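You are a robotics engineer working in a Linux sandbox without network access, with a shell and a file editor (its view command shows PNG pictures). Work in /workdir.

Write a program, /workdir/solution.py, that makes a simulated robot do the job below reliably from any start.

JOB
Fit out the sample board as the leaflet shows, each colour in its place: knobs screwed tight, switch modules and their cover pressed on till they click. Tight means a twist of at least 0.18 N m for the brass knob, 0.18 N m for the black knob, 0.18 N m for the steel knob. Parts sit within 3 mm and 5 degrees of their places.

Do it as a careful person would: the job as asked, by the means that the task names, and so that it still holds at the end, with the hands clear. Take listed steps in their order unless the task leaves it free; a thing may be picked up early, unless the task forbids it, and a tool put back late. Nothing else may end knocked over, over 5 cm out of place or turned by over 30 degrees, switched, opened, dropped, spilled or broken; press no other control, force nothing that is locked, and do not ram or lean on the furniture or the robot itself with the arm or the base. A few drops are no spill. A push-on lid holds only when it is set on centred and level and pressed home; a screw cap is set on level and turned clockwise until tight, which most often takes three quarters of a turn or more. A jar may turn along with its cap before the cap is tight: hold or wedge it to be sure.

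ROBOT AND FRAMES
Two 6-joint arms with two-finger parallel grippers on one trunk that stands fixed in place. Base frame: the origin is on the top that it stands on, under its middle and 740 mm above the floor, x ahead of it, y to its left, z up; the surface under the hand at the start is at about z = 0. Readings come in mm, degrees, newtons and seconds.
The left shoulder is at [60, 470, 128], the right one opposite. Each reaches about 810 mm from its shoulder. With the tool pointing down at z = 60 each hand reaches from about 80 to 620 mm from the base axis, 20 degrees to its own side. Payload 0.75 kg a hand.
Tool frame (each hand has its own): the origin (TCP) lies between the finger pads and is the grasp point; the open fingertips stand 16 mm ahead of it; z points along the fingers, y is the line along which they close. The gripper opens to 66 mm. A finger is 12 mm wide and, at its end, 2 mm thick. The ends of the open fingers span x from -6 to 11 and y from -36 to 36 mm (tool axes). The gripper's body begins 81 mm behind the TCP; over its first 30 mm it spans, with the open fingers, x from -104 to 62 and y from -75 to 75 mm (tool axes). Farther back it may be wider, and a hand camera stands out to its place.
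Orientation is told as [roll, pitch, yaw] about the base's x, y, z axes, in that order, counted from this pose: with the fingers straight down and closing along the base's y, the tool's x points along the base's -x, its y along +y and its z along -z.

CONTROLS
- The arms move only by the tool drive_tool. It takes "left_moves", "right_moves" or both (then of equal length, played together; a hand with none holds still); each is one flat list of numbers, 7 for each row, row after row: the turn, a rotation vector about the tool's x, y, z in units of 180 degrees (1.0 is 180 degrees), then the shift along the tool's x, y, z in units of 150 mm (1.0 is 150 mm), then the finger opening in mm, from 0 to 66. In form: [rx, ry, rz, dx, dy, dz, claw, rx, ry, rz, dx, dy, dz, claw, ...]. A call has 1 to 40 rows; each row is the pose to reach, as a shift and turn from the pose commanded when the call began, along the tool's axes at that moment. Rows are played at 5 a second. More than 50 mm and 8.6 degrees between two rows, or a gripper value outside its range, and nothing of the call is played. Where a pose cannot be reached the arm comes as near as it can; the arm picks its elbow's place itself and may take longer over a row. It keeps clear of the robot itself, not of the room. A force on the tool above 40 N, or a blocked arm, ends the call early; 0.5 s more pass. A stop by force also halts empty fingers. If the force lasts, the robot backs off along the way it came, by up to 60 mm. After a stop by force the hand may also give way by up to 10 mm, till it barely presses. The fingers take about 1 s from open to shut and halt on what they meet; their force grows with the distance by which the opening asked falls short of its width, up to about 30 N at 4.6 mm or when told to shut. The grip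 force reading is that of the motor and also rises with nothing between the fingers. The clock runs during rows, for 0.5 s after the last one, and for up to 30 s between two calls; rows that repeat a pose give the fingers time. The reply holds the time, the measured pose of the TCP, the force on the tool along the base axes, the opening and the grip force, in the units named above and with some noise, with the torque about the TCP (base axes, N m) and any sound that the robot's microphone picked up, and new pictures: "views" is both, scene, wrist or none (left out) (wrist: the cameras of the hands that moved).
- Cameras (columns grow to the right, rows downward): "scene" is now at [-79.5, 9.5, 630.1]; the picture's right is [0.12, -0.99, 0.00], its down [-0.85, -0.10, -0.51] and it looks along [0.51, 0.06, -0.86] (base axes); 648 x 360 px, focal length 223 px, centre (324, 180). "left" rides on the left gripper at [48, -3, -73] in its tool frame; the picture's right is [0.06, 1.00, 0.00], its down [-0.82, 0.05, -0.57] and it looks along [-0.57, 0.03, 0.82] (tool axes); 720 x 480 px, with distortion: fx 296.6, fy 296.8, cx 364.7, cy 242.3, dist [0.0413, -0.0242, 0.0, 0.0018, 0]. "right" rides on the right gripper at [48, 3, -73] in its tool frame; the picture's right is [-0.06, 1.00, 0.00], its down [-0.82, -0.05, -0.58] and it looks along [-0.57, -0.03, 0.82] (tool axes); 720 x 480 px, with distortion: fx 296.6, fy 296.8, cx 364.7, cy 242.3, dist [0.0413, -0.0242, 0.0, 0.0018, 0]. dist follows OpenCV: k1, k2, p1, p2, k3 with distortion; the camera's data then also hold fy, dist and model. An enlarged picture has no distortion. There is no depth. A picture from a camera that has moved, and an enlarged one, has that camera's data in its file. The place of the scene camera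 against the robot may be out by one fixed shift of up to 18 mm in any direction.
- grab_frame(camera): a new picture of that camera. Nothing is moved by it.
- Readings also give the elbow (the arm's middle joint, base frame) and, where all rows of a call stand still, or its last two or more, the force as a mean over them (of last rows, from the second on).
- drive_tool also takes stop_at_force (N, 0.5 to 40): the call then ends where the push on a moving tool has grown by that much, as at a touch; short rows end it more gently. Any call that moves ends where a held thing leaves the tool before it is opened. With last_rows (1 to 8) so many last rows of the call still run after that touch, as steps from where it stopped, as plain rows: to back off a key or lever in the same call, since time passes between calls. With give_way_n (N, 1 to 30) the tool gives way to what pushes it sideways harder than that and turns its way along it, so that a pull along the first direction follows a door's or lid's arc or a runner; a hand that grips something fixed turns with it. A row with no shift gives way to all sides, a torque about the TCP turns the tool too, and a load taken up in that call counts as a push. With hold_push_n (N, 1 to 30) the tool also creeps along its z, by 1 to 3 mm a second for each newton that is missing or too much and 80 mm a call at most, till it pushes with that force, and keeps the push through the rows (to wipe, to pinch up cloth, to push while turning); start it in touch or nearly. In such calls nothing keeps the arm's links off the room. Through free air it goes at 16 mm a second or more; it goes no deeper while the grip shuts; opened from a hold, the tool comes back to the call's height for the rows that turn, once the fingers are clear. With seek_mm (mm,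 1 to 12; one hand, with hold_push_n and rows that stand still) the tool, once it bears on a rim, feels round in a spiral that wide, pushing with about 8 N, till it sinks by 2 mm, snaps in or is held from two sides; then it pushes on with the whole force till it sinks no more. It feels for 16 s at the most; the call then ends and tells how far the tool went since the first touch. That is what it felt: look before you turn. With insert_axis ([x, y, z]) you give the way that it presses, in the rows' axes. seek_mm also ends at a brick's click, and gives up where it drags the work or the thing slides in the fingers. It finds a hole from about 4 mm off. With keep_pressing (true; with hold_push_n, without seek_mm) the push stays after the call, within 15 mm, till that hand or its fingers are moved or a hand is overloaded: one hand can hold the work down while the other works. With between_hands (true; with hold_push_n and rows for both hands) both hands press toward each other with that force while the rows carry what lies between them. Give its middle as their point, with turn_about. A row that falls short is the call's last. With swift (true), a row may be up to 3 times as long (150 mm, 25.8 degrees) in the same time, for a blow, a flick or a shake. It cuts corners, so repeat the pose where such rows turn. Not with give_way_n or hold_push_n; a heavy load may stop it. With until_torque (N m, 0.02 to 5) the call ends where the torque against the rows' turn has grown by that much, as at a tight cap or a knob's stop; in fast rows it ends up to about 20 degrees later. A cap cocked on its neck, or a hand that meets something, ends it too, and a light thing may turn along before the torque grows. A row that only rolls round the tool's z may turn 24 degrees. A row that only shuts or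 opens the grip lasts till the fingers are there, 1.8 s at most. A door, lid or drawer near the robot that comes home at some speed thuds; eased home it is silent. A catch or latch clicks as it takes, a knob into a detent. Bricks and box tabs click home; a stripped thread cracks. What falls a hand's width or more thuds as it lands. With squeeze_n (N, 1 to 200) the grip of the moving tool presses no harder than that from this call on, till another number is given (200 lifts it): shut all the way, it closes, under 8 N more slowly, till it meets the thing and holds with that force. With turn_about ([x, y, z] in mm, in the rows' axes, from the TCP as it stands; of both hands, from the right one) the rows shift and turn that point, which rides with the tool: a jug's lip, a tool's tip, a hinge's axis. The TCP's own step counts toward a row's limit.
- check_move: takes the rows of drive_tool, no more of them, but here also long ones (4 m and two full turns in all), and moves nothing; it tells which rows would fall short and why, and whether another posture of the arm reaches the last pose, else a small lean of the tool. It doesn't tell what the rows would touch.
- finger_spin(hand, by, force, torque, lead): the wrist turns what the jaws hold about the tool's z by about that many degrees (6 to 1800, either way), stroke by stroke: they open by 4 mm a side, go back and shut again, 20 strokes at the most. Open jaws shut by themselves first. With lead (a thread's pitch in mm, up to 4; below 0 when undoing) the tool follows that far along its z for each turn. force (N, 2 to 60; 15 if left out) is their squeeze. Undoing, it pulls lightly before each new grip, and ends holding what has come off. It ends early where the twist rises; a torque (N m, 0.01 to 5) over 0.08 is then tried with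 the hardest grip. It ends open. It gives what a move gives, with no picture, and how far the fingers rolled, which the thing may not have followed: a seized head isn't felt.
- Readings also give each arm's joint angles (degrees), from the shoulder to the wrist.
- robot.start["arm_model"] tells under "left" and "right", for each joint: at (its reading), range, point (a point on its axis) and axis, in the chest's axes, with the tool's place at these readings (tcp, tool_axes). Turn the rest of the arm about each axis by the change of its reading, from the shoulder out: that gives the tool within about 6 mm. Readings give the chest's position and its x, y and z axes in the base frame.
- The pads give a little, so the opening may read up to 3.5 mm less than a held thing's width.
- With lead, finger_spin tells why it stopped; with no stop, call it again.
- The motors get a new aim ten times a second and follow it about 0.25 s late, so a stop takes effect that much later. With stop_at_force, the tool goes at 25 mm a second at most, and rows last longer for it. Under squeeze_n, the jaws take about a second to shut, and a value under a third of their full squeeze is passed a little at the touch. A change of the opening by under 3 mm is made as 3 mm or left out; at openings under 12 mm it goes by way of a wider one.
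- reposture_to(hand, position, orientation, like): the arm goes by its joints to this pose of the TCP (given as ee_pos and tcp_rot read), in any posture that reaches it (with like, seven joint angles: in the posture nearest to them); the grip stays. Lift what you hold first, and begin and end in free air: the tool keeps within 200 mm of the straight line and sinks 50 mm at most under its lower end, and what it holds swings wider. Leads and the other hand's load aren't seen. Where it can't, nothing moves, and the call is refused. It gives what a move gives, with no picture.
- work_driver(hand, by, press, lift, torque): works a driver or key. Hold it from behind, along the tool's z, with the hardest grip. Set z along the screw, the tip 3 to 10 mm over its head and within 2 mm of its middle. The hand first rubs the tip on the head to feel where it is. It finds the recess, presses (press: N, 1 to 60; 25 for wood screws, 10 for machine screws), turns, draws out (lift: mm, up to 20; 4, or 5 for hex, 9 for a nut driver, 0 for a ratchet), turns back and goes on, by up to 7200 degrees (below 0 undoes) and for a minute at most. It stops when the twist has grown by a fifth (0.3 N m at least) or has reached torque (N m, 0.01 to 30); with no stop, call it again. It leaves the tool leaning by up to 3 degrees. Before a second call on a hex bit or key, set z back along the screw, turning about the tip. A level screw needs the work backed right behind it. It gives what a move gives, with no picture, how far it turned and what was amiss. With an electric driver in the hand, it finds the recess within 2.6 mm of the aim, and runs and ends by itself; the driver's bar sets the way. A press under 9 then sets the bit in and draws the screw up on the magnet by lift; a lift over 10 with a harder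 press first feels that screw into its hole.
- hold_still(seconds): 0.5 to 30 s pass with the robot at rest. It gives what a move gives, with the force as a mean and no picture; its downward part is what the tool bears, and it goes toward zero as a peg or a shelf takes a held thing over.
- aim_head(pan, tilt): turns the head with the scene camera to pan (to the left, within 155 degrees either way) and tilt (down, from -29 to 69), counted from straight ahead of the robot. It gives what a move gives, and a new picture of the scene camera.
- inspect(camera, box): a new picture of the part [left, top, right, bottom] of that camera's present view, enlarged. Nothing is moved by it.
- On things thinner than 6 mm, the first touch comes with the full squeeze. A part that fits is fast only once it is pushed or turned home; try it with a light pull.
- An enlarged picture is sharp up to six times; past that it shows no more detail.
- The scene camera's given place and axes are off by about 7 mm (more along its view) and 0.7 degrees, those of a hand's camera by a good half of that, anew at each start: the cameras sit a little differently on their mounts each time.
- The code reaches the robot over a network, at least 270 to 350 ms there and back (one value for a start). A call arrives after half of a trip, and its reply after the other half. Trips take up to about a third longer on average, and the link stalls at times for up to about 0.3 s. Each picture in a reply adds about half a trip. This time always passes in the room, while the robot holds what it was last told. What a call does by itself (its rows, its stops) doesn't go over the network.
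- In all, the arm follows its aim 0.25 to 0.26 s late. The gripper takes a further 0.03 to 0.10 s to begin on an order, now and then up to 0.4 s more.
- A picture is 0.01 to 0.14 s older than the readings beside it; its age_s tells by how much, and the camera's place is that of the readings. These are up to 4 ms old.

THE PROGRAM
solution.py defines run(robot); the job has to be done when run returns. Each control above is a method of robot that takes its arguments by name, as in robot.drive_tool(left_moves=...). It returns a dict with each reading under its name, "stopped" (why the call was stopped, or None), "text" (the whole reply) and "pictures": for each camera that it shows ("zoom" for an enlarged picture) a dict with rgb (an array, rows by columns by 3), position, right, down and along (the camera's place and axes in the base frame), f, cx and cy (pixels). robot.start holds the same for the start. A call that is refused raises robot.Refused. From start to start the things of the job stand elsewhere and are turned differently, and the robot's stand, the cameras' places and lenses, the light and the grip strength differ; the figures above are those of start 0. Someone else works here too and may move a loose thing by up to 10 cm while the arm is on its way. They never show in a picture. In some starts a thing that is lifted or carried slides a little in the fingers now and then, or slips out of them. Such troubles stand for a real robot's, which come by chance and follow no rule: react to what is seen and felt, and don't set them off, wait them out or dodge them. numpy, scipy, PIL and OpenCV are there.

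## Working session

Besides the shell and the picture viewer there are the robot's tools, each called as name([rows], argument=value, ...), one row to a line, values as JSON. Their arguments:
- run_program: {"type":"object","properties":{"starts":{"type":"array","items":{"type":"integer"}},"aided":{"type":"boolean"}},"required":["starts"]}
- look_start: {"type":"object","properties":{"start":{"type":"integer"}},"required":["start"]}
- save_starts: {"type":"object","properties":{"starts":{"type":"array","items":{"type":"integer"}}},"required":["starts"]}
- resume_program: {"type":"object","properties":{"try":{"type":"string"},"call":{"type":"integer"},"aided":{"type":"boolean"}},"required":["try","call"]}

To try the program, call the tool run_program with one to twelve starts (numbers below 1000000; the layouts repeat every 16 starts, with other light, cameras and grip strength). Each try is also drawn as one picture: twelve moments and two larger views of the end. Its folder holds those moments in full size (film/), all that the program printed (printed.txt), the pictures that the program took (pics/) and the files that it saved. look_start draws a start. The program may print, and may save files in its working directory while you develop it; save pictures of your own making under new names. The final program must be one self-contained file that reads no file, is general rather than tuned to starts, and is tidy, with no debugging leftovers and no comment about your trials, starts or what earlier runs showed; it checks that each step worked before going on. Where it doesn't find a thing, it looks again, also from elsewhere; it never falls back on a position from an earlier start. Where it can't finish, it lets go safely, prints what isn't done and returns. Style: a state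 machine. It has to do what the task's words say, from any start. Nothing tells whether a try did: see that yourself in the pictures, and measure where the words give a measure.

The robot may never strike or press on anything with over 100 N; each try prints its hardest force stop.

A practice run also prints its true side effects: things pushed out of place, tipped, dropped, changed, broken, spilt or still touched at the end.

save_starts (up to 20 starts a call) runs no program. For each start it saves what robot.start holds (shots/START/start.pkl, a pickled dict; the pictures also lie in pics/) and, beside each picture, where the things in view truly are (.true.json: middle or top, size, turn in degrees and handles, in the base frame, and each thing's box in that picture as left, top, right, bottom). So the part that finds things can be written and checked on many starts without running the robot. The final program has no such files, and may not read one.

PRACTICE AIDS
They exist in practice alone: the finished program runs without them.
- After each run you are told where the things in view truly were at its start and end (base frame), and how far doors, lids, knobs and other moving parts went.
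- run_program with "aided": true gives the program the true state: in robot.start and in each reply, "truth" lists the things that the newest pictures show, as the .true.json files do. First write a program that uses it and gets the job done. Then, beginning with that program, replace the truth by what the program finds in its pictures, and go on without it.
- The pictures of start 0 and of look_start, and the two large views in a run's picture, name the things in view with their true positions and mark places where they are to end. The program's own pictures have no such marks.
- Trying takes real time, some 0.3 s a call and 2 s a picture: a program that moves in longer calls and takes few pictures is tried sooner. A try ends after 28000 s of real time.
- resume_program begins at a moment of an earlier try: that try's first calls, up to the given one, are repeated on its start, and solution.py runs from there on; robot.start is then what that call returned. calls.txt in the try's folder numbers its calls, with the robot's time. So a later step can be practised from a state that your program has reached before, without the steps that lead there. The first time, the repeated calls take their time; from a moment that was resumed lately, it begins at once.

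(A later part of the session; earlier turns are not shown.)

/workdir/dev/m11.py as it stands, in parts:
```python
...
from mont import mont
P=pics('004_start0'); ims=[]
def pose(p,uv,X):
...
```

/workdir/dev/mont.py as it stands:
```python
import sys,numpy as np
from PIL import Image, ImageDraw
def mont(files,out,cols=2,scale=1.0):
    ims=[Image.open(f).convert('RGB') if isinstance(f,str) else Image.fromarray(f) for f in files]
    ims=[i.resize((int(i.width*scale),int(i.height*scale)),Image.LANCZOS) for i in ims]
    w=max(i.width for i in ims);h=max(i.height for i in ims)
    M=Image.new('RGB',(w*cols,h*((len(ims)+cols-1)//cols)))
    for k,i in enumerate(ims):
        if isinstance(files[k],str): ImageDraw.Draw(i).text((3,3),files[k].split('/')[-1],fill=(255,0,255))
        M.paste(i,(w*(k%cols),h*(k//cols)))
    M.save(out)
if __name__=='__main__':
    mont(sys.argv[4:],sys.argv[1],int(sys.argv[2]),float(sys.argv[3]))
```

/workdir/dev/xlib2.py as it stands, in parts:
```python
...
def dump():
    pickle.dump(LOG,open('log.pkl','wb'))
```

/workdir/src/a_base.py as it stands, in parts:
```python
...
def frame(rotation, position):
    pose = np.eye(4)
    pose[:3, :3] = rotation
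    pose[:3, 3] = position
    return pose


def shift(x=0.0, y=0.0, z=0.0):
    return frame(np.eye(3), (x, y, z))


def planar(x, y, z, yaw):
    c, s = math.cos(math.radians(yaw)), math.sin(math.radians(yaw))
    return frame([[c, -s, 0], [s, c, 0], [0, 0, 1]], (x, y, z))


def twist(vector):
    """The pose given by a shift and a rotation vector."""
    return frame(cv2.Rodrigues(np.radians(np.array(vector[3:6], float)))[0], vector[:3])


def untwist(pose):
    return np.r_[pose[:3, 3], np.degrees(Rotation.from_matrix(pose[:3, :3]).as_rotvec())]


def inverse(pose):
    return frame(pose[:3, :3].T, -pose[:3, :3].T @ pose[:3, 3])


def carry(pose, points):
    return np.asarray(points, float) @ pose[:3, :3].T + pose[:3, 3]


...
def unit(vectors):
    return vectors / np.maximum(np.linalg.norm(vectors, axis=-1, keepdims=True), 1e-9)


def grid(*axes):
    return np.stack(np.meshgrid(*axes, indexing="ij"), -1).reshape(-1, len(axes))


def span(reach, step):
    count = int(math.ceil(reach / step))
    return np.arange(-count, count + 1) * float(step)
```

View /tmp/a.png

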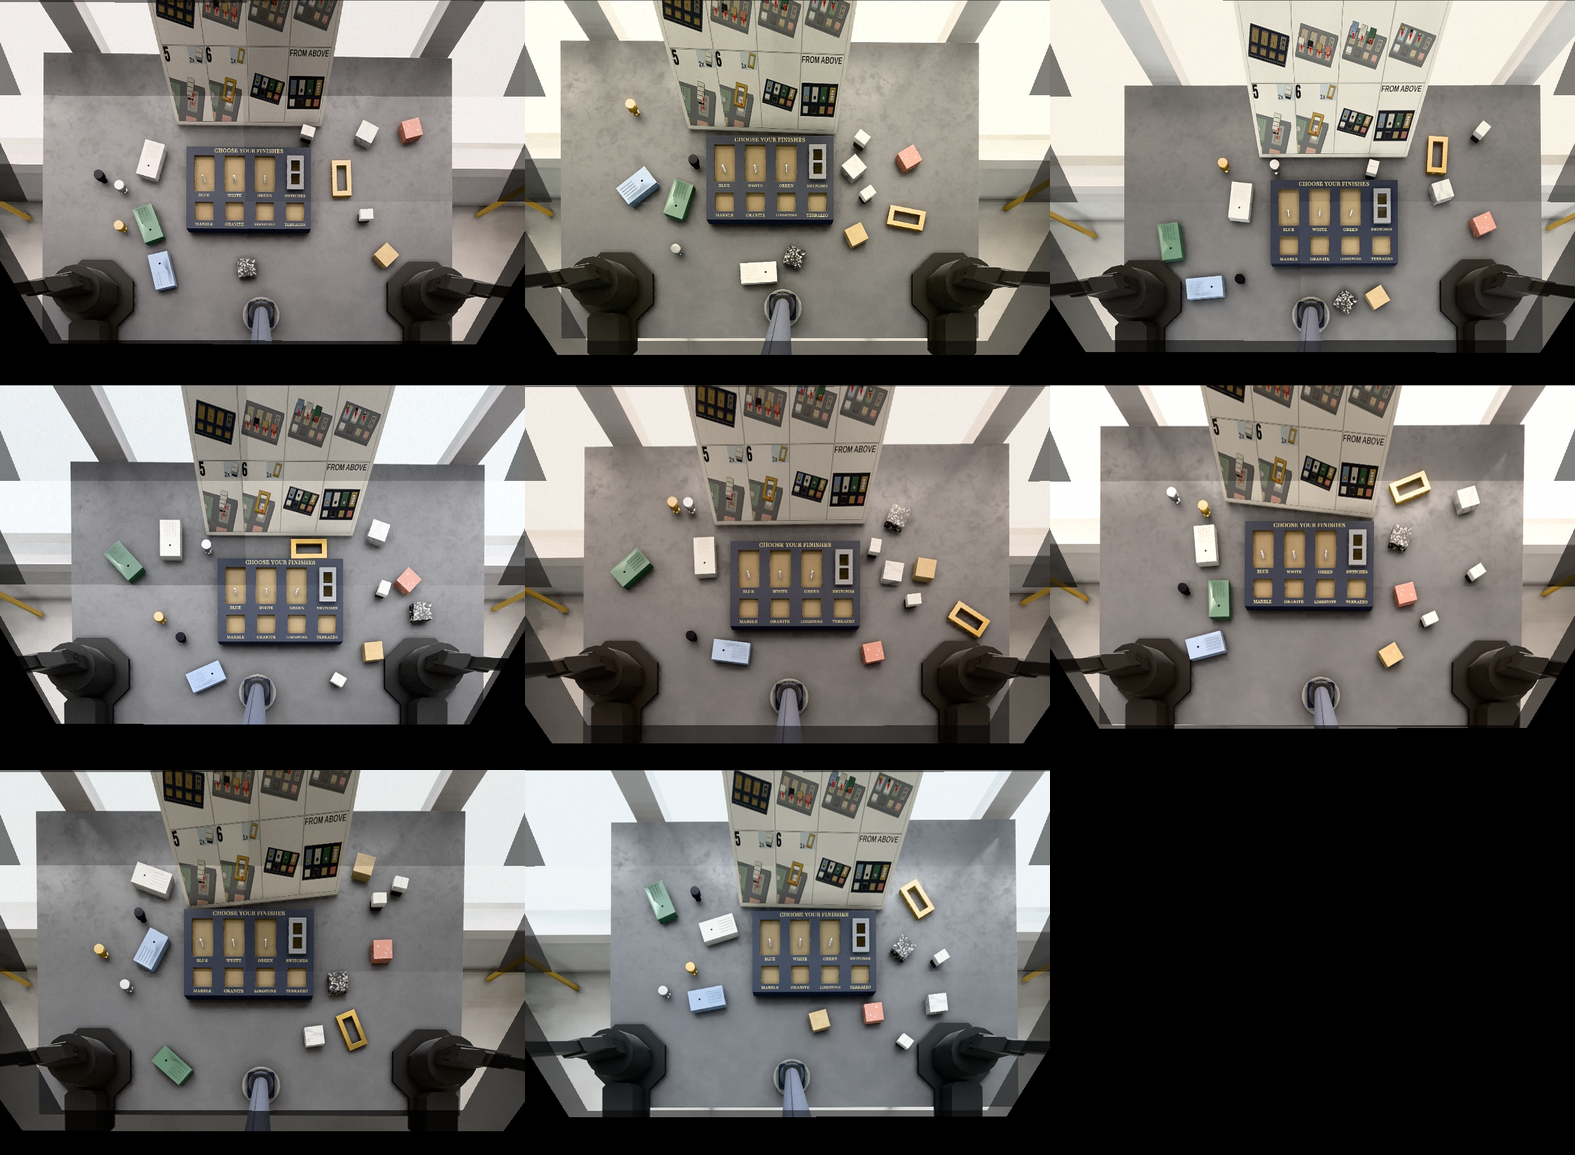

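```bash
cd /workdir/src; cat > b_shapes.py <<'E'
# ---------------------------------------------------------------------------------------------
# Shapes
# ---------------------------------------------------------------------------------------------

ANY, DARK_INSIDE, BRIGHT_INSIDE, WARM_INSIDE = range(4)


class Edges:
    """Points along the edges of a shape, each with the two faces that meet there."""

    FIELDS = ("point", "along", "outward", "face_a", "face_b", "contrast", "slack", "group")

    def __init__(self, **fields):
        self.__dict__.update(fields)

    @staticmethod
    def run(points, along, outward, face_a, face_b, contrast=ANY, slack=0.0):
        """One edge. slack tells how far it may lie from its nominal place."""
        count = len(points)
        vectors = [unit(np.broadcast_to(np.array(v, float), (count, 3))) for v in (along, outward, face_a, face_b)]
        return Edges(**dict(zip(Edges.FIELDS, [np.array(points, float), *vectors, np.full(count, contrast),
                                               np.full(count, float(slack)), np.zeros(count, int)])))

    @staticmethod
    def join(parts):
        fields = {name: np.concatenate([getattr(part, name) for part in parts]) for name in Edges.FIELDS}
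        starts = np.cumsum([0] + [part.group.max(initial=0) + 1 for part in parts])
        fields["group"] = np.concatenate([part.group + start for part, start in zip(parts, starts)])
        return Edges(**fields)

    def moved(self, pose, slack=0.0):
        turned = {name: getattr(self, name) @ pose[:3, :3].T for name in ("along", "outward", "face_a", "face_b")}
        return Edges(point=carry(pose, self.point), contrast=self.contrast, slack=self.slack + slack,
                     group=self.group, **turned)

    def only(self, chosen):
        return Edges(**{name: getattr(self, name)[chosen] for name in Edges.FIELDS})


def line(start, end, outward, face_a, face_b, step, contrast=ANY, margin=1.5):
    start, end = np.array(start, float), np.array(end, float)
    length = np.linalg.norm(end - start)
    steps = np.linspace(margin, length - margin, max(3, int(length / step) + 1)) / length
    return Edges.run(start + steps[:, None] * (end - start), end - start, outward, face_a, face_b, contrast)


def rectangle(x, y, z, length, width, step, face=UP, contrast=ANY, margin=1.5):
    """The four edges of a level face that looks up or down."""
    sides = []
    for out in np.array([[1.0, 0, 0], [-1, 0, 0], [0, 1, 0], [0, -1, 0]]):
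        half = np.array([length / 2, width / 2, 0])
        middle, reach = np.array([x, y, z]) + out * half, out[[1, 0, 2]] * half
        sides.append(line(middle - reach, middle + reach, out, face, out, step, contrast, margin))
    return Edges.join(sides)


def circle(x, z, radius, count, face_a, face_b, contrast=ANY):
    """A level circle in four arcs; the faces are given as (outward, upward)."""
    arcs = []
    for angle in np.split((np.arange(count) + 0.5) * 2 * np.pi / count + np.pi / 4, 4):
        out = np.stack([np.cos(angle), np.sin(angle), 0 * angle], 1)
        arcs.append(Edges.run(out * radius + [x, 0, z], np.cross(UP, out), out, out * face_a[0] + UP * face_a[1],
                              out * face_b[0] + UP * face_b[1], contrast))
    return Edges.join(arcs)


def cuboid(length, width, bottom, top, step, margin=1.5):
    parts = [rectangle(0, 0, top, length, width, step, margin=margin),
             rectangle(0, 0, bottom, length, width, step * 1.5, -UP, margin=margin)]
    return Edges.join(parts)


class Block:
    """An upright or tilted box that hides things and must not be touched."""

    def __init__(self, pose, size):
        self.half = np.array(size, float) / 2
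        self.pose = pose @ shift(z=self.half[2])

    def distance(self, points):
        beyond = np.abs(carry(inverse(self.pose), points)) - self.half
        return np.linalg.norm(np.maximum(beyond, 0), axis=-1) + np.minimum(beyond.max(-1), 0)

    def hides(self, eye, points, margin=1.0):
        local = inverse(self.pose)
        start = carry(local, eye)
        ray = carry(local, points) - start
        ray = np.where(np.abs(ray) < 1e-9, 1e-9, ray)
        a, b = (-self.half - margin - start) / ray, (self.half + margin - start) / ray
        near, far = np.minimum(a, b).max(1), np.maximum(a, b).min(1)
        return (near < far) & (near < 1) & (far > 0)


class Shape:
    """One kind of part: size, edges, symmetry, and how deep the fingertips reach down its sides."""

    def __init__(self, size, edges, period, grip_depth):
        self.size, self.edges, self.period, self.grip_depth = np.array(size, float), edges, period, grip_depth
        self.height = self.size[2]


HOLE_X = -20.0
STONE = Shape((50, 50, 20), cuboid(50, 50, 0, 20, 2.5), 90, 10.0)
DOOR = Shape((100, 56, 18), cuboid(100, 56, 0, 18, 3.0), 360, 9.0)
KNOB = Shape((27, 27, 26), Edges.join([circle(0, 26, 12.0, 40, (0, 1), (1, 1)),
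                                       circle(0, 12, 13.3, 32, (1, 0), (0, -1))]), 0, 11.0)
MODULE = Shape((36, 28, 27), cuboid(36, 28, 17, 27, 1.8, 2.0), 180, 9.0)
COVER = Shape((102, 54, 10), Edges.join([cuboid(102, 54, 0, 10, 3.5), rectangle(0, 0, 10, 76, 29.5, 3.5)]), 180, 7.0)

BOARD_SIZE = (230.0, 350.0, 22.3)
BOARD_TOP = BOARD_SIZE[2]
POCKET_FLOOR = 16.0
FRAME_TOP = 28.4
STUD_TOP = 45.0
COLUMNS = (125.0, 40.0, -45.0, -130.0)
STONE_ROW, DOOR_ROW, MODULE_PITCH = -66.0, 40.0, 37.0
BOARD_EDGES = Edges.join(
    [rectangle(0, 0, BOARD_TOP, *BOARD_SIZE[:2], 5)]
    + [rectangle(STONE_ROW, y, BOARD_TOP, 51.6, 51.6, 4, contrast=WARM_INSIDE) for y in COLUMNS]
    + [rectangle(DOOR_ROW, y, BOARD_TOP, 101.6, 57.6, 4, contrast=WARM_INSIDE) for y in COLUMNS[:3]]
    + [rectangle(DOOR_ROW, COLUMNS[3], FRAME_TOP, 94, 46, 3, contrast=BRIGHT_INSIDE)]
    + [rectangle(DOOR_ROW + side * MODULE_PITCH / 2, COLUMNS[3], FRAME_TOP, 30.3, 24.4, 3, contrast=DARK_INSIDE)
       for side in (-1, 1)])


E
cat > c_view.py <<'E'
# ---------------------------------------------------------------------------------------------
# Pictures, and fitting shapes to them
# ---------------------------------------------------------------------------------------------

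def camera_pose(picture):
    left, _, right = np.linalg.svd(np.array([picture["right"], picture["down"], picture["along"]]).T)
    return frame(left @ right, picture["position"])


def sample(image, pixels):
    flat = np.clip(pixels.reshape(-1, pixels.shape[-2], 2), -9, 9000).astype(np.float32)
    values = [cv2.remap(image, rows, None, cv2.INTER_LINEAR, borderMode=cv2.BORDER_REPLICATE)
              for rows in np.split(flat, range(30000, len(flat), 30000))]
    return np.concatenate(values).reshape(pixels.shape[:-1] + image.shape[2:])


class View:
    """A picture, the pose of its camera, and what blocks its sight."""

    def __init__(self, picture, pose):
        self.rgb = np.asarray(picture["rgb"])
        self.smooth = cv2.GaussianBlur(self.rgb.astype(np.float32), (0, 0), 0.8)
        self.focal = np.array([picture["f"], picture.get("fy") or picture["f"]], float)
        self.centre = np.array([picture["cx"], picture["cy"]]) - 0.5
        self.dist = picture.get("dist")
        self.pose = pose
        self.open = np.zeros(self.rgb.shape[:2], np.float32)
        self.open[4:-4, 4:-4] = 1
        self.ridge_maps = {}

    @property
    def eye(self):
        return self.pose[:3, 3]

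    def pixels(self, points):
        """Where points show; those out of the field of view land far outside the picture."""
        local = (points - self.eye) @ self.pose[:3, :3]
        depth = np.maximum(local[..., 2], 1.0)
        x, y = local[..., 0] / depth, local[..., 1] / depth
        if self.dist is not None:
            k1, k2, p1, p2, k3 = self.dist
            square = np.minimum(x * x + y * y, 2.6)
            gain = 1 + square * (k1 + square * (k2 + square * k3))
            x, y = (x * gain + 2 * p1 * x * y + p2 * (square + 2 * x * x),
                    y * gain + p1 * (square + 2 * y * y) + 2 * p2 * x * y)
        return np.where(local[..., 2:] > 5, np.stack([x, y], -1) * self.focal + self.centre, -5000.0)

    def shows(self, points):
        return sample(self.open, self.pixels(points)) > 0.99

    def normals(self, edges):
        """Pixels of the edge points, with unit vectors along the edges and outward across them."""
        at = self.pixels(edges.point)
        along = unit(self.pixels(edges.point + 0.3 * edges.along) - at)
        across = along[:, ::-1] * [-1, 1]
        outward = ((self.pixels(edges.point + 0.3 * edges.outward) - at) * across).sum(1)
        return at, along, across * np.where(outward < 0, -1, 1)[:, None]

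    def visible(self, edges, blocks=()):
        sight = unit(self.eye - edges.point)
        seen = np.maximum((sight * edges.face_a).sum(1), (sight * edges.face_b).sum(1)) > 0.06
        seen &= self.shows(edges.point)
        for block in blocks:
            seen &= ~block.hides(self.eye, edges.point)
        return seen

    def ridges(self, blur):
        if blur not in self.ridge_maps:
            self.ridge_maps[blur] = ridge_map(self.smooth, blur, self.open)
        return self.ridge_maps[blur]


def ridge_map(image, blur, valid):
    """Edge strength times the cosine and sine of twice the edge's direction: texture cancels in it."""
    scale = (image.mean(2, keepdims=True) + 40) * 8
    dx, dy = cv2.Sobel(image, cv2.CV_32F, 1, 0) / scale, cv2.Sobel(image, cv2.CV_32F, 0, 1) / scale
    xx, yy, xy = (dx * dx).sum(2), (dy * dy).sum(2), (dx * dy).sum(2)
    field = np.dstack([xx - yy, 2 * xy]) * (valid / (xx + yy + 0.04 ** 2))[..., None]
    return cv2.GaussianBlur(field.astype(np.float32), (0, 0), blur)


def search(view, edges, pose, moves, blur, keep=3, blocks=()):
    """Tries pose @ move for each (x, y, z, yaw) in moves; gives the best few that differ from each other."""
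    scores = np.zeros(len(moves))
    for yaw in np.unique(moves[:, 3]):
        chosen = moves[:, 3] == yaw
        placed = edges.moved(pose @ planar(0, 0, 0, yaw))
        sight = unit(view.eye - placed.point)
        facing = np.maximum((sight * placed.face_a).sum(1), (sight * placed.face_b).sum(1)) > 0.06
        for block in blocks:
            facing &= ~block.hides(view.eye, placed.point)
        placed = placed.only(np.flatnonzero(facing)[::1 + facing.sum() // 160])
        if len(placed.point):
            across = view.normals(placed)[2]
            double = np.stack([across[:, 0] ** 2 - across[:, 1] ** 2, 2 * across[:, 0] * across[:, 1]], 1)
            points = placed.point + (moves[chosen, :3] @ pose[:3, :3].T)[:, None]
            scores[chosen] = (sample(view.ridges(blur), view.pixels(points)) * double).sum(2).mean(1)
    radius = np.linalg.norm(edges.point[:, :2], axis=1).mean()
    spots = moves * [1, 1, 0.3, math.radians(radius)]
    apart = 2.5 * blur * np.linalg.norm(pose[:3, 3] - view.eye) / view.focal[0]
    best = []
    while len(best) < keep and scores.max() > -1:
        index = scores.argmax()
        best.append(pose @ planar(*moves[index]))
        scores[np.linalg.norm(spots - spots[index], axis=1) < apart] = -1
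    return best


def match(view, edges, reach):
    """Looks across each edge point for the picture's edge. Gives its pixel, the way across, and if one was found."""
    at, along, across = view.normals(edges)
    steps = np.arange(-reach - 1.5, reach + 1.6, 0.5)
    line_pixels = at[:, None] + across[:, None] * steps[:, None]
    profile = np.mean([sample(view.smooth, line_pixels + side * along[:, None]) for side in (-3, -1.5, 0, 1.5, 3)], 0)
    change = profile[:, 2:] - profile[:, :-2]
    level = profile.mean((1, 2))[:, None] + 40
    warmth = (profile[..., 0] - profile[..., 2]) / (profile.sum(2) + 60)
    responses = [np.linalg.norm(change, axis=2) / level, 1.7 * change.mean(2) / level, -1.7 * change.mean(2) / level,
                 3.0 * (warmth[:, :-2] - warmth[:, 2:])]
    response = np.choose(edges.contrast[:, None], responses)
    steps = steps[1:-1]
    before, peak, after = response[:, :-2], response[:, 1:-1], response[:, 2:]
    merit = np.sqrt(np.clip(peak, 0, 0.5)) * np.exp(-0.5 * (steps[1:-1] / reach) ** 2)
    merit *= (peak >= before) & (peak >= after) & (peak > 0.025)
    rows, index = np.arange(len(at)), merit.argmax(1)
    a, b, c = before[rows, index], peak[rows, index], after[rows, index]
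    step = steps[1:-1][index] + 0.25 * np.clip((a - c) / np.minimum(a - 2 * b + c, -1e-9), -2, 2)
    return at + across * step[:, None], across, merit[rows, index] > 0, b


class Fit:
    """A fitted pose; support is the share of the visible edge points that the picture bears out."""

    def __init__(self, pose, support=0.0, count=0, information=None, strength=0.0):
        self.pose, self.support, self.count, self.strength = pose, support, count, strength
        self.information = np.zeros((6, 6)) if information is None else information

    def spread(self, sigma):
        return np.sqrt(np.diag(np.linalg.inv(self.information + np.diag(1 / np.square(sigma)))))


def refine(views, edges, pose, prior, sigma, reaches=(5, 3, 2, 1.5), blocks=()):
    """Pulls the edges onto the pictures. sigma tells how far, in its own axes, the pose may be from prior."""
    stiffness = np.diag(1 / np.square(sigma))
    for reach in reaches:
        placed, pairs = edges.moved(pose), []
        for view in views:
            seen = view.visible(placed, blocks)
            if seen.any():
                pairs.append((view, edges.only(seen), *match(view, placed.only(seen), reach)))
        if not pairs or sum(pair[4].sum() for pair in pairs) < 8:
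            return Fit(pose)
        found, strength = (np.concatenate([pair[i] for pair in pairs]) for i in (4, 5))
        variance = np.concatenate([point_variance(pair[0], pair[1], pose) for pair in pairs])

        def errors(trial):
            return np.concatenate([((view.pixels(carry(trial, part.point)) - at) * across).sum(1)
                                   for view, part, at, across, _, _ in pairs])

        error = errors(pose)
        slope = np.stack([(errors(pose @ twist(0.05 * axis)) - error) / 0.05 for axis in np.eye(6)], 1)
        drift, step = untwist(inverse(prior) @ pose), np.zeros(6)
        for width in (reach, reach / 2, reach / 3, reach / 3):
            weight = found / variance / (1 + ((error + slope @ step) / max(width, 0.7)) ** 2)
            information = slope.T @ (slope * weight[:, None])
            step = -np.linalg.solve(information + stiffness, slope.T @ (weight * error) + stiffness @ drift)
        pose = pose @ twist(step)
    slack = np.concatenate([slack_pixels(pair[0], pair[1], pose) for pair in pairs])
    good = found & (np.abs(error + slope @ step) < 1.0 + slack)
    return Fit(pose, good.mean(), good.sum(), information, (good * np.sqrt(np.clip(strength, 0, 0.3) / 0.3)).mean())


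def slack_pixels(view, edges, pose):
    return edges.slack * view.focal[0] / np.linalg.norm(carry(pose, edges.point) - view.eye, axis=1)


def point_variance(view, edges, pose):
    """Points of one edge err together, so a long edge counts for less than the sum of its points."""
    return 0.25 + np.bincount(edges.group)[edges.group] * (0.04 + slack_pixels(view, edges, pose) ** 2)


def locate(view, edges, prior, sigma, moves, blur, blocks=(), keep=3):
    """A wide search followed by a fine fit."""
    reaches = (2 * blur, 1.3 * blur, 3, 2, 1.5)
    fits = [refine([view], edges, pose, prior, sigma, reaches, blocks)
            for pose in search(view, edges, prior, moves, blur, keep, blocks)]
    return max(fits, key=lambda fit: fit.strength)


E
cat > /workdir/dev/load.py <<'E'
import glob,pickle,sys,time
_src=''.join(open(f).read() for f in sorted(glob.glob('/workdir/src/[a-y]_*.py')))
open('/tmp/cat.py','w').write(_src)
exec(compile(_src,'/tmp/cat.py','exec'))
from mont import mont
np.set_printoptions(precision=2,suppress=True,linewidth=170)
def log(run): return pickle.load(open(f'/workdir/runs/{run}/log.pkl','rb'))
def pics(run): return [(r,c,p) for r in log(run) for c,p in r.get('pictures',{}).items()]
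def truth(L):
    T={}
    for t in L[0]['truth']:
        n=t['name']
        T[n+'2' if n in T else n]=t
    return T
def draw(view,edges,pose,im=None,col=(0,255,0),blocks=(),k=1):
    if im is None: im=cv2.resize(view.rgb,None,fx=k,fy=k,interpolation=cv2.INTER_CUBIC)
    e=edges.moved(pose); e=e.only(view.visible(e,blocks))
    for u in view.pixels(e.point): cv2.circle(im,tuple(int(v) for v in ((u+.5)*k-.5)*16),14,col,-1,cv2.LINE_AA,4)
    return im
E
cat > /workdir/dev/t2.py <<'E'
from load import *
L=log('004_start0'); T=truth(L); P=pics('004_start0'); out=[]
for i,sh in ((11,MODULE),(13,MODULE),(15,COVER),(22,KNOB),(24,KNOB),(26,KNOB),(28,DOOR),(30,DOOR),(14,COVER)):
    r,c,p=P[i]; t=T[r['tag']]; v=View(p,camera_pose(p)); k=p['f']/297
    pr=planar(*t['centre'][:2],0,t['yaw']+90); t0=time.time()
    f=locate(v,sh.edges,pr,[20,20,10,3,3,10],grid(span(24,1.5),span(24,1.5),[-10,0,10],span(8,4) if sh.period else [0]),3*k)
    print(r['tag'],untwist(inverse(pr)@f.pose),round(f.support,2),round(f.strength,2),f.spread([20,20,10,3,3,10]),round(time.time()-t0,2))
    out.append(draw(v,sh.edges,f.pose))
mont(out,'/tmp/a.png',3,.8)
E
cd /workdir/dev; python3 t2.py
```

```text
switch module [-1.13 -3.14 -2.45  3.52  0.92  1.71] 0.81 0.66 [0.23 0.21 0.18 0.28 0.54 0.24] 0.2
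switch module [-1.23  3.74 -1.12  1.   -7.54  1.27] 0.72 0.71 [0.36 0.53 0.28 1.15 0.72 0.24] 0.17
switch cover [-3.84  0.49 -2.2   1.46 -1.91  1.  ] 0.88 0.82 [0.06 0.05 0.13 0.38 0.16 0.06] 0.27
brass knob [-6.04 -0.11 -3.16  3.11  0.79 -0.03] 0.58 0.5 [ 0.13  0.11  0.21  0.25  0.34 10.  ] 0.08
steel knob [-4.64 -2.89 -2.03  2.56  1.06 -0.02] 0.78 0.69 [ 0.15  0.1   0.2   0.26  0.36 10.  ] 0.07
black knob [ 0.75 -4.96 -1.49  0.26  4.92 -0.01] 0.64 0.52 [ 0.11  0.19  0.26  0.44  0.27 10.  ] 0.07
green door sample [ 0.    6.44 -5.51 -0.17  0.18 -2.8 ] 1.0 0.96 [20.    0.7   0.8   2.99  0.29  0.08] 0.18
white door sample [ 0.    4.75 -5.21 -0.13  1.64 -2.61] 1.0 1.0 [20.    0.67  0.66  2.99  0.29  0.07] 0.19
switch cover [-3.12  0.46 -2.02  1.15 -1.39  1.04] 0.93 0.9 [0.07 0.09 0.22 0.65 0.28 0.1 ] 0.28
```

View /tmp/a.png

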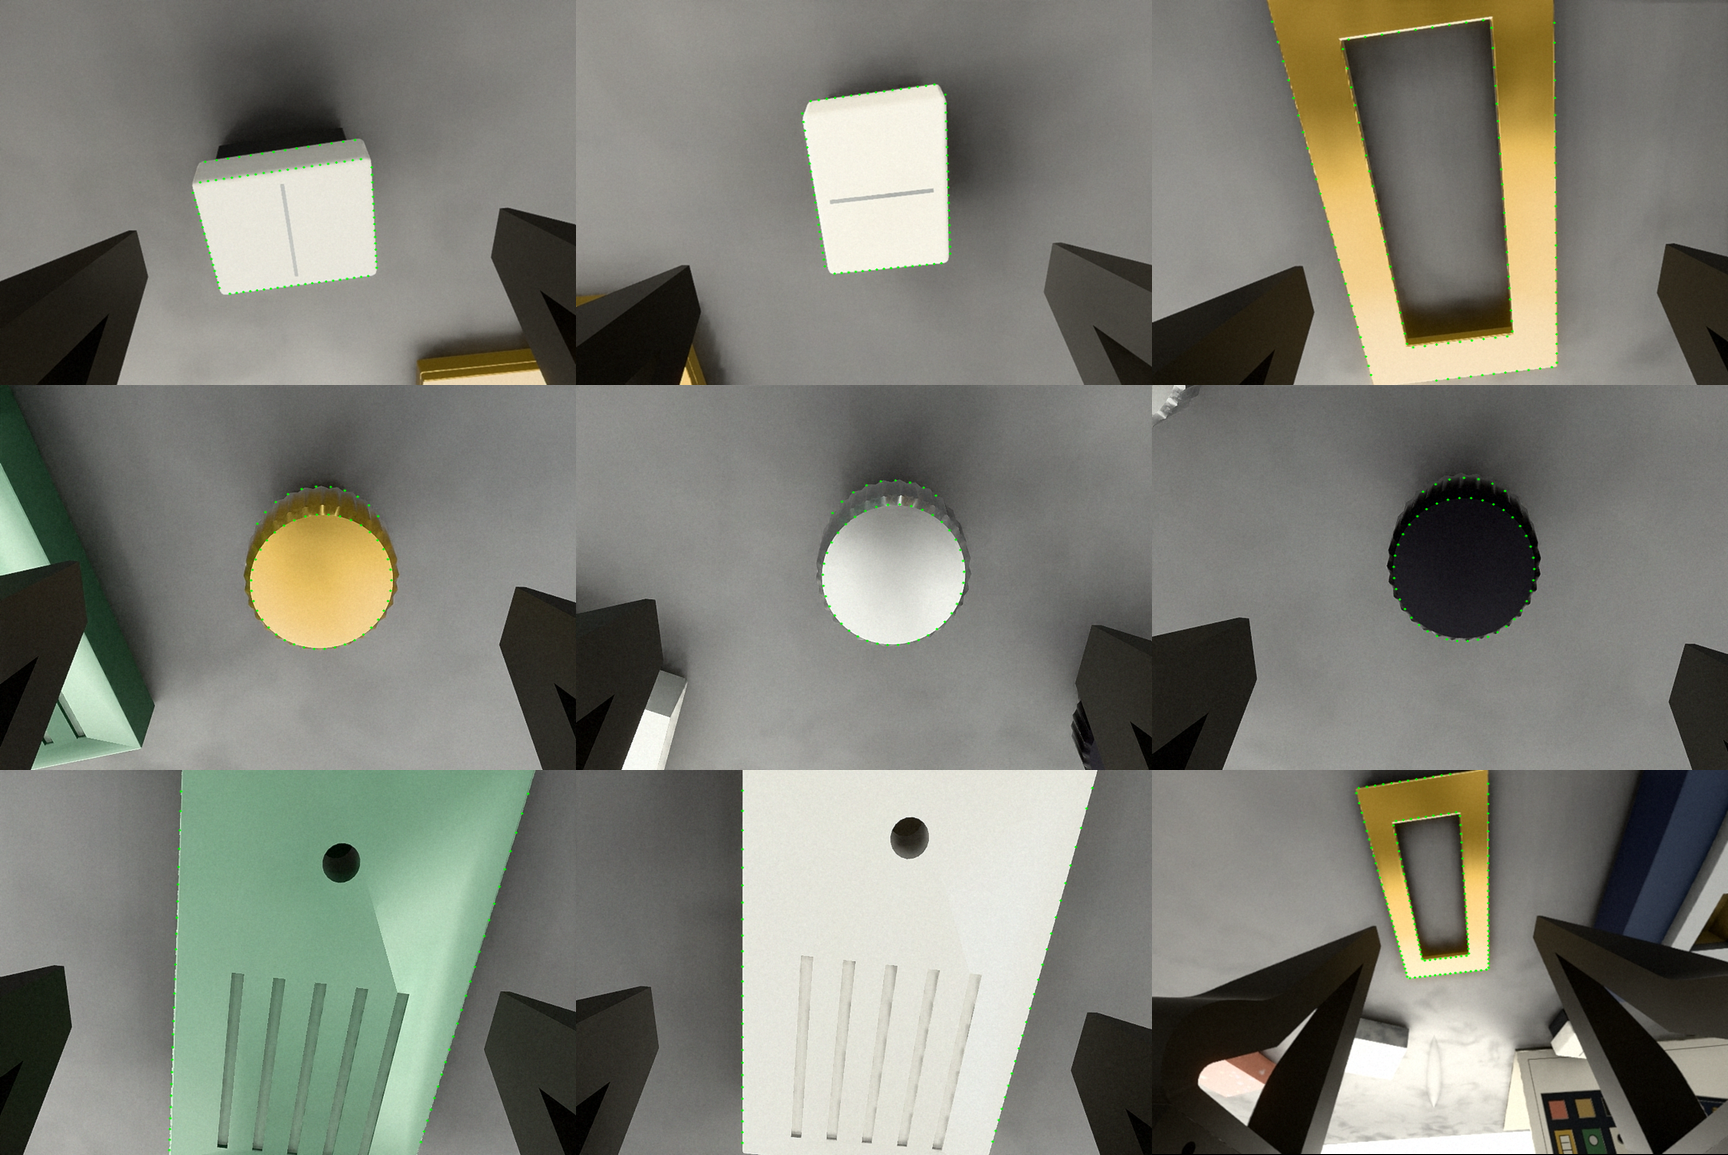

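```bash
cd /workdir/src; cat > d_survey.py <<'E'
# ---------------------------------------------------------------------------------------------
# Finding things on the table
# ---------------------------------------------------------------------------------------------

class TableMap:
    """The table as seen from straight above, pieced together from views. Rows run along x, columns along y."""

    STEP = 2.0
    LEVEL = 20.0

    def __init__(self, views, x_range=(-90, 760), y_range=(-620, 620), blocks=()):
        self.views = views
        self.corner = np.array([x_range[0], y_range[0]], float)
        xs, ys = np.arange(*x_range, self.STEP), np.arange(*y_range, self.STEP)
        self.points = grid(xs, ys, [self.LEVEL]).reshape(len(xs), len(ys), 3)
        total, weights, first = 0.0, 1e-6, None
        for view in views:
            at = view.pixels(self.points)
            inside = cv2.distanceTransform(view.open.astype(np.uint8), cv2.DIST_L2, 3)
            weight = np.minimum(sample(inside, at), 25)
            for block in blocks:
                weight *= ~block.hides(view.eye, self.points.reshape(-1, 3)).reshape(weight.shape)
            colour = sample(view.smooth, at) + 6
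            if first is None:
                first = colour, weight
            shared = (weight > 0) & (first[1] > 0) & (first[0].max(2) < 220)
            if shared.sum() > 500:
                colour = colour * np.median(first[0][shared] / colour[shared], 0)
            weight = weight * (view.focal[0] / views[0].focal[0]) ** 4
            total, weights = total + colour * weight[..., None], weights + weight
        self.valid = weights > 0.5
        self.rgb = np.maximum(total / weights[..., None], 1).astype(np.float32)
        self.tone = self.tone_against_table()

    def tone_against_table(self):
        """Lightness, redness and blueness as log ratios to the bare table nearby."""
        log = np.log(self.rgb)
        tone = np.dstack([log.mean(2), log[..., 0] - log[..., 1], log[..., 2] - log[..., 1]])
        middle = self.valid & (np.abs(self.points[..., 1]) < 520) & (np.abs(self.points[..., 0] - 300) < 330)
        table = np.broadcast_to(np.median(tone[middle if middle.any() else self.valid], 0), tone.shape)
        size = tone.shape[1::-1]
        for width in (0.25, 0.18):
            bare = (self.valid & (np.abs(tone - table) < [width, 0.04, 0.04]).all(2))[..., None]
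            stack = np.dstack([np.where(bare, tone, 0) + 0.02 * table, bare + 0.02]).astype(np.float32)
            stack = cv2.GaussianBlur(cv2.resize(stack, None, fx=0.2, fy=0.2, interpolation=cv2.INTER_AREA), (0, 0), 3)
            stack = cv2.resize(stack, size, interpolation=cv2.INTER_LINEAR)
            table = stack[..., :3] / stack[..., 3:]
        return np.where(self.valid[..., None], tone - table, 0).astype(np.float32)

    def at(self, image, points):
        return sample(image, ((points[..., :2] - self.corner) / self.STEP)[..., ::-1])


def stencil(value_at, radius, yaw, step):
    """A square kernel that holds value_at(x, y) of a thing turned by yaw."""
    steps = span(radius, step)
    local = carry(planar(0, 0, 0, -yaw), grid(steps, steps, [0.0]))
    return value_at(local[:, 0], local[:, 1]).reshape(len(steps), -1).astype(np.float32)


def within(x, y, length, width):
    return (np.abs(x) <= length / 2) & (np.abs(y) <= width / 2)


def board_pattern(x, y):
    """Positive on the board's dark face, negative in its pockets and around it."""
    face = within(x, y, *BOARD_SIZE[:2])
    for column in COLUMNS:
        face &= ~within(x - STONE_ROW, y - column, 52, 52) & ~within(x - DOOR_ROW, y - column, 100, 54)
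    rest = within(x, y, BOARD_SIZE[0] + 50, BOARD_SIZE[1] + 50) & ~face
    return face / face.sum() - rest / rest.sum()


def find_board(table, edges, sigma, blocks=()):
    light, red, blue = np.moveaxis(table.tone, 2, 0)
    navy = (np.clip(-light / 0.25, 0, 1) * np.clip((blue - red) / 0.15, 0, 1))[::2, ::2]
    best = (-1, None)
    for yaw in np.arange(-180, 180, 4.0):
        score = cv2.filter2D(navy, -1, stencil(board_pattern, 245, yaw, 2 * table.STEP), borderType=cv2.BORDER_CONSTANT)
        row, column = np.unravel_index(score.argmax(), score.shape)
        if score.max() > best[0]:
            best = score.max(), planar(*table.points[2 * row, 2 * column, :2], 0, yaw)
    overview, close = table.views[0], table.views[1:]
    guess = best[1]
    rough = [refine(close, edges, pose, guess, sigma, (9, 6, 4, 3, 2, 1.5), blocks) for pose in
             search(overview, edges, guess, grid(span(21, 3), span(21, 3), span(2 * sigma[2], 8), span(3, 1.5)), 1.3, 4)]
    return max(rough, key=lambda fit: fit.strength)


E
cat > /workdir/dev/t3.py <<'E'
from load import *
out=[];S={};D=[]
for run in [f'009_start{s}' for s in range(16,24)]+[f'005_start{s}' for s in (1,4,9,15)]:
    L=log(run); T=truth(L); t0=time.time()
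    V=[View(p,camera_pose(p)) for r,c,p in pics(run) if r['tag'] in('tile','scene')]
    m=TableMap(V); t1=time.time()
    f=find_board(m,BOARD_EDGES,[30,30,12,1,1,4]); B=planar(*T['sample board']['centre'][:2],0,0)
    print(run,untwist(inverse(B)@f.pose),round(f.support,2),f.spread([30,30,12,1,1,4]),round(t1-t0,1),round(time.time()-t1,1))
    C=B@inverse(f.pose)
    for v in V: v.pose=C@v.pose
    m=TableMap(V); D.append((run,V,T))
    out.append(np.clip(128+m.tone[::-1,::-1]*[120,400,400],0,255).astype(np.uint8))
    for n,t in T.items():
        if n in('leaflet','sample board'): continue
        h=t['centre'][2]*2; c=np.array(t['centre'][:2]+[h]); e=V[0].eye; c=e+(c-e)*(e[2]-20)/(e[2]-h)
        sz=np.array(t['size'][:2])*(.33 if 'knob' not in n else .25)
        g=grid(np.linspace(-1,1,9)*sz[0],np.linspace(-1,1,9)*sz[1],[0])
        if 'cover' in n: g=grid([-21,21],np.linspace(-40,40,20),[0])
        v=m.at(m.tone,carry(planar(*c,t['yaw']),g))
        S.setdefault(n.strip('2'),[]).append(np.r_[np.median(v,0),v[:,0].std()])
for n,v in S.items():
    v=np.array(v); print(f'{n:18}',v.mean(0),v.min(0),v.max(0))
pickle.dump([(r,[(dict(rgb=v.rgb,f=v.focal[0],cx=v.centre[0]+.5,cy=v.centre[1]+.5),v.pose) for v in V],T) for r,V,T in D],open('/tmp/survey.pkl','wb'))
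mont(out[:6],'/tmp/a.png',3,.8)
E
cd /workdir/dev; python3 t3.py
```

```text
009_start16 [ -3.78   4.4  -11.49   0.38   0.16  -0.1 ] 1.0 [0.16 0.04 0.21 0.06 0.06 0.03] 0.4 1.0
009_start17 [14.6  13.9   2.04  0.16 -0.34  0.03] 1.0 [0.17 0.04 0.2  0.06 0.05 0.03] 0.3 0.9
009_start18 [-5.62  6.32  1.89 -0.03  0.13  0.18] 0.99 [0.13 0.04 0.21 0.06 0.06 0.03] 0.3 0.8
009_start19 [17.12 15.86 -6.27  0.36 -0.64  0.16] 0.98 [0.13 0.04 0.21 0.06 0.06 0.03] 0.3 0.8
009_start20 [ 0.19 -4.68 13.43 -0.63  0.02 -0.14] 0.99 [0.14 0.04 0.2  0.06 0.06 0.03] 0.3 0.8
009_start21 [  6.35 -24.92   9.71  -0.7   -0.52  -0.56] 1.0 [0.16 0.04 0.21 0.06 0.05 0.03] 0.3 0.8
009_start22 [-6.24  2.67 13.59 -0.33 -1.11 -0.26] 0.99 [0.16 0.04 0.2  0.06 0.06 0.03] 0.3 0.8
009_start23 [ 18.55  -9.76 -16.5   -0.42   0.21   0.13] 0.99 [0.18 0.05 0.23 0.06 0.06 0.04] 0.3 0.8
005_start1 [-8.4  -6.77  3.37 -0.23 -0.37 -0.58] 1.0 [0.16 0.04 0.21 0.06 0.06 0.04] 0.3 0.9
005_start4 [10.65 13.93 -8.45  0.48 -0.04 -0.19] 0.99 [0.15 0.04 0.21 0.06 0.07 0.03] 0.3 1.0
005_start9 [  3.92 -13.18  -3.88  -0.29  -0.49   0.06] 1.0 [0.17 0.04 0.21 0.06 0.06 0.04] 0.3 0.9
005_start15 [-2.89 17.42 -0.55  0.71 -0.6   0.09] 1.0 [0.14 0.04 0.22 0.07 0.07 0.03] 0.3 1.0
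marble sample      [ 0.62  0.   -0.02  0.03] [ 0.55 -0.02 -0.04  0.02] [0.73 0.03 0.01 0.06]
granite sample     [-0.06  0.01 -0.02  0.27] [-0.25  0.   -0.02  0.1 ] [ 0.12  0.02 -0.01  0.42]
limestone sample   [ 0.4   0.11 -0.26  0.02] [ 0.3   0.1  -0.28  0.01] [ 0.5   0.12 -0.22  0.04]
terrazzo sample    [ 0.37  0.28 -0.1   0.03] [ 0.25  0.23 -0.13  0.02] [ 0.44  0.31 -0.06  0.05]
blue door sample   [ 0.49 -0.09  0.11  0.06] [ 0.34 -0.11  0.08  0.03] [ 0.56 -0.06  0.12  0.11]
white door sample  [ 0.64  0.   -0.02  0.05] [ 0.49 -0.02 -0.04  0.03] [ 0.75  0.03 -0.    0.09]
green door sample  [ 0.14 -0.21 -0.14  0.13] [ 0.05 -0.29 -0.18  0.08] [ 0.22 -0.16 -0.1   0.18]
brass knob         [ 0.4   0.12 -0.31  0.04] [ 0.11  0.04 -0.74  0.01] [ 0.53  0.2  -0.1   0.1 ]
black knob         [-1.13  0.06  0.17  0.11] [-1.82 -0.12  0.03  0.04] [-0.62  0.25  0.35  0.22]
steel knob         [ 0.6  -0.01 -0.01  0.05] [ 0.34 -0.05 -0.02  0.01] [0.85 0.01 0.02 0.13]
switch module      [ 0.63 -0.   -0.02  0.08] [ 0.42 -0.06 -0.05  0.01] [0.95 0.03 0.01 0.23]
switch cover       [ 0.39  0.12 -0.37  0.07] [ 0.18 -0.02 -0.68  0.02] [ 0.58  0.19 -0.12  0.25]
```

View /tmp/a.png

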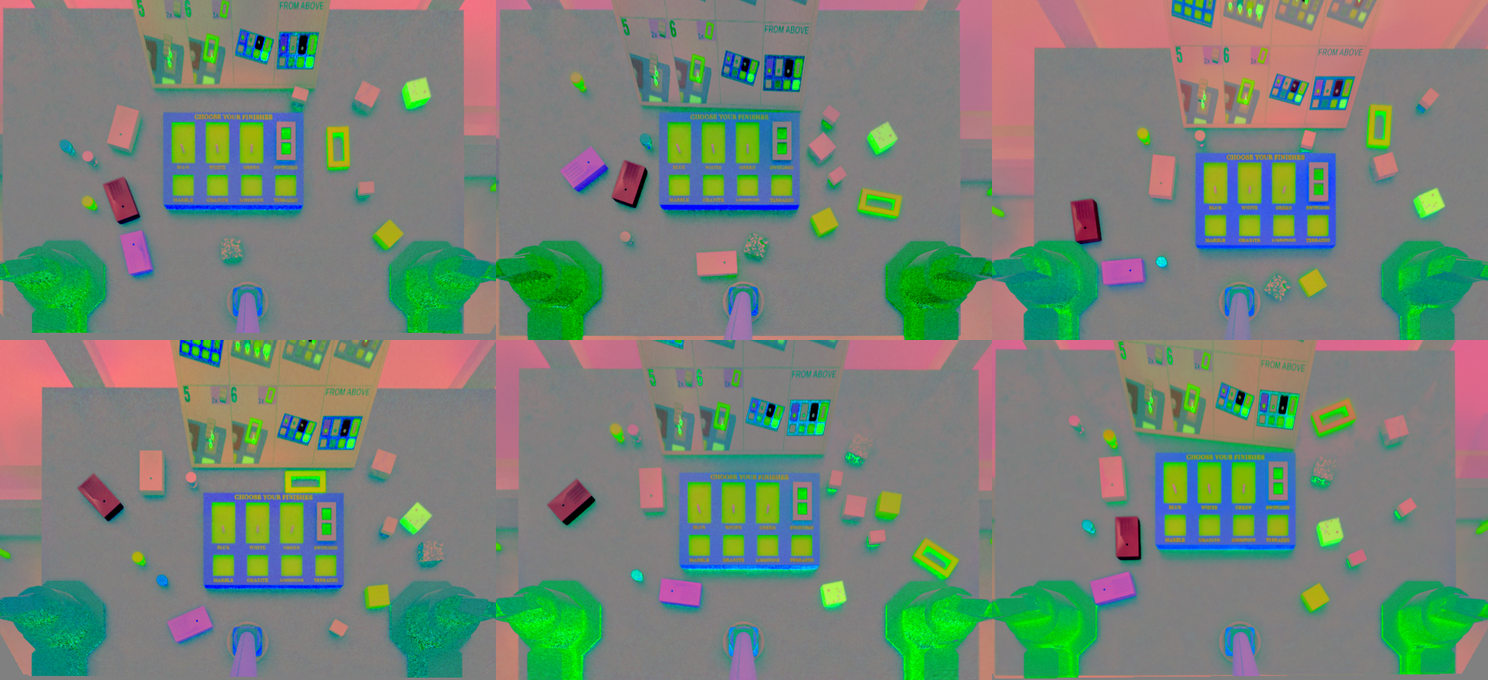

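```bash
cd /workdir/dev; cat > t4.py <<'E'
from load import *
D=pickle.load(open('/tmp/survey.pkl','rb')); out=[]
E=rectangle(148.5,0,0,297,420,6)
for run,V,T in D:
    V=[View(p,P) for p,P in V]; t=T['leaflet']; B=planar(*t['centre'][:2],0,t['yaw']+90)
    pr=B@twist([-94,0,4,0,-63,0])
    f=refine(V,E,pr,pr,[10,3,10,.3,5,.5],(9,6,4,3,2))
    print(run,untwist(inverse(B)@f.pose),round(f.support,2))
    im=draw(V[0],E,f.pose,k=3); u=V[0].pixels(B[:3,3])*3; out.append(im[:480,int(u[0])-350:int(u[0])+350])
mont(out[:6],'/tmp/a.png',3,.75)
E
python3 t4.py
```

```text
009_start16 [-82.94  -3.54 -12.9   -0.11 -60.38  -0.12] 0.78
009_start17 [-97.36  -0.48   1.32  -0.1  -59.33  -0.02] 0.87
009_start18 [-97.73   0.07  -0.31   0.02 -59.51  -0.1 ] 0.91
009_start19 [-97.6    0.02   1.19   0.19 -59.44  -0.06] 0.87
009_start20 [-85.92   3.42 -10.9    0.08 -59.44   0.11] 0.79
009_start21 [-83.17  -0.92 -14.86  -0.32 -62.72  -0.29] 0.83
009_start22 [-84.08  -5.19 -14.25  -0.24 -60.13  -0.19] 0.79
009_start23 [-97.79  -0.11   1.03   0.18 -59.27   0.13] 0.85
005_start1 [-98.5   -0.58   2.11  -0.12 -58.94  -0.04] 0.84
005_start4 [-98.77  -0.63   0.84  -0.2  -58.47   0.22] 0.93
005_start9 [-97.94  -0.34   0.39   0.03 -59.43  -0.13] 0.84
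005_start15 [-99.04   0.05   2.14  -0.04 -58.71  -0.12] 0.87
```

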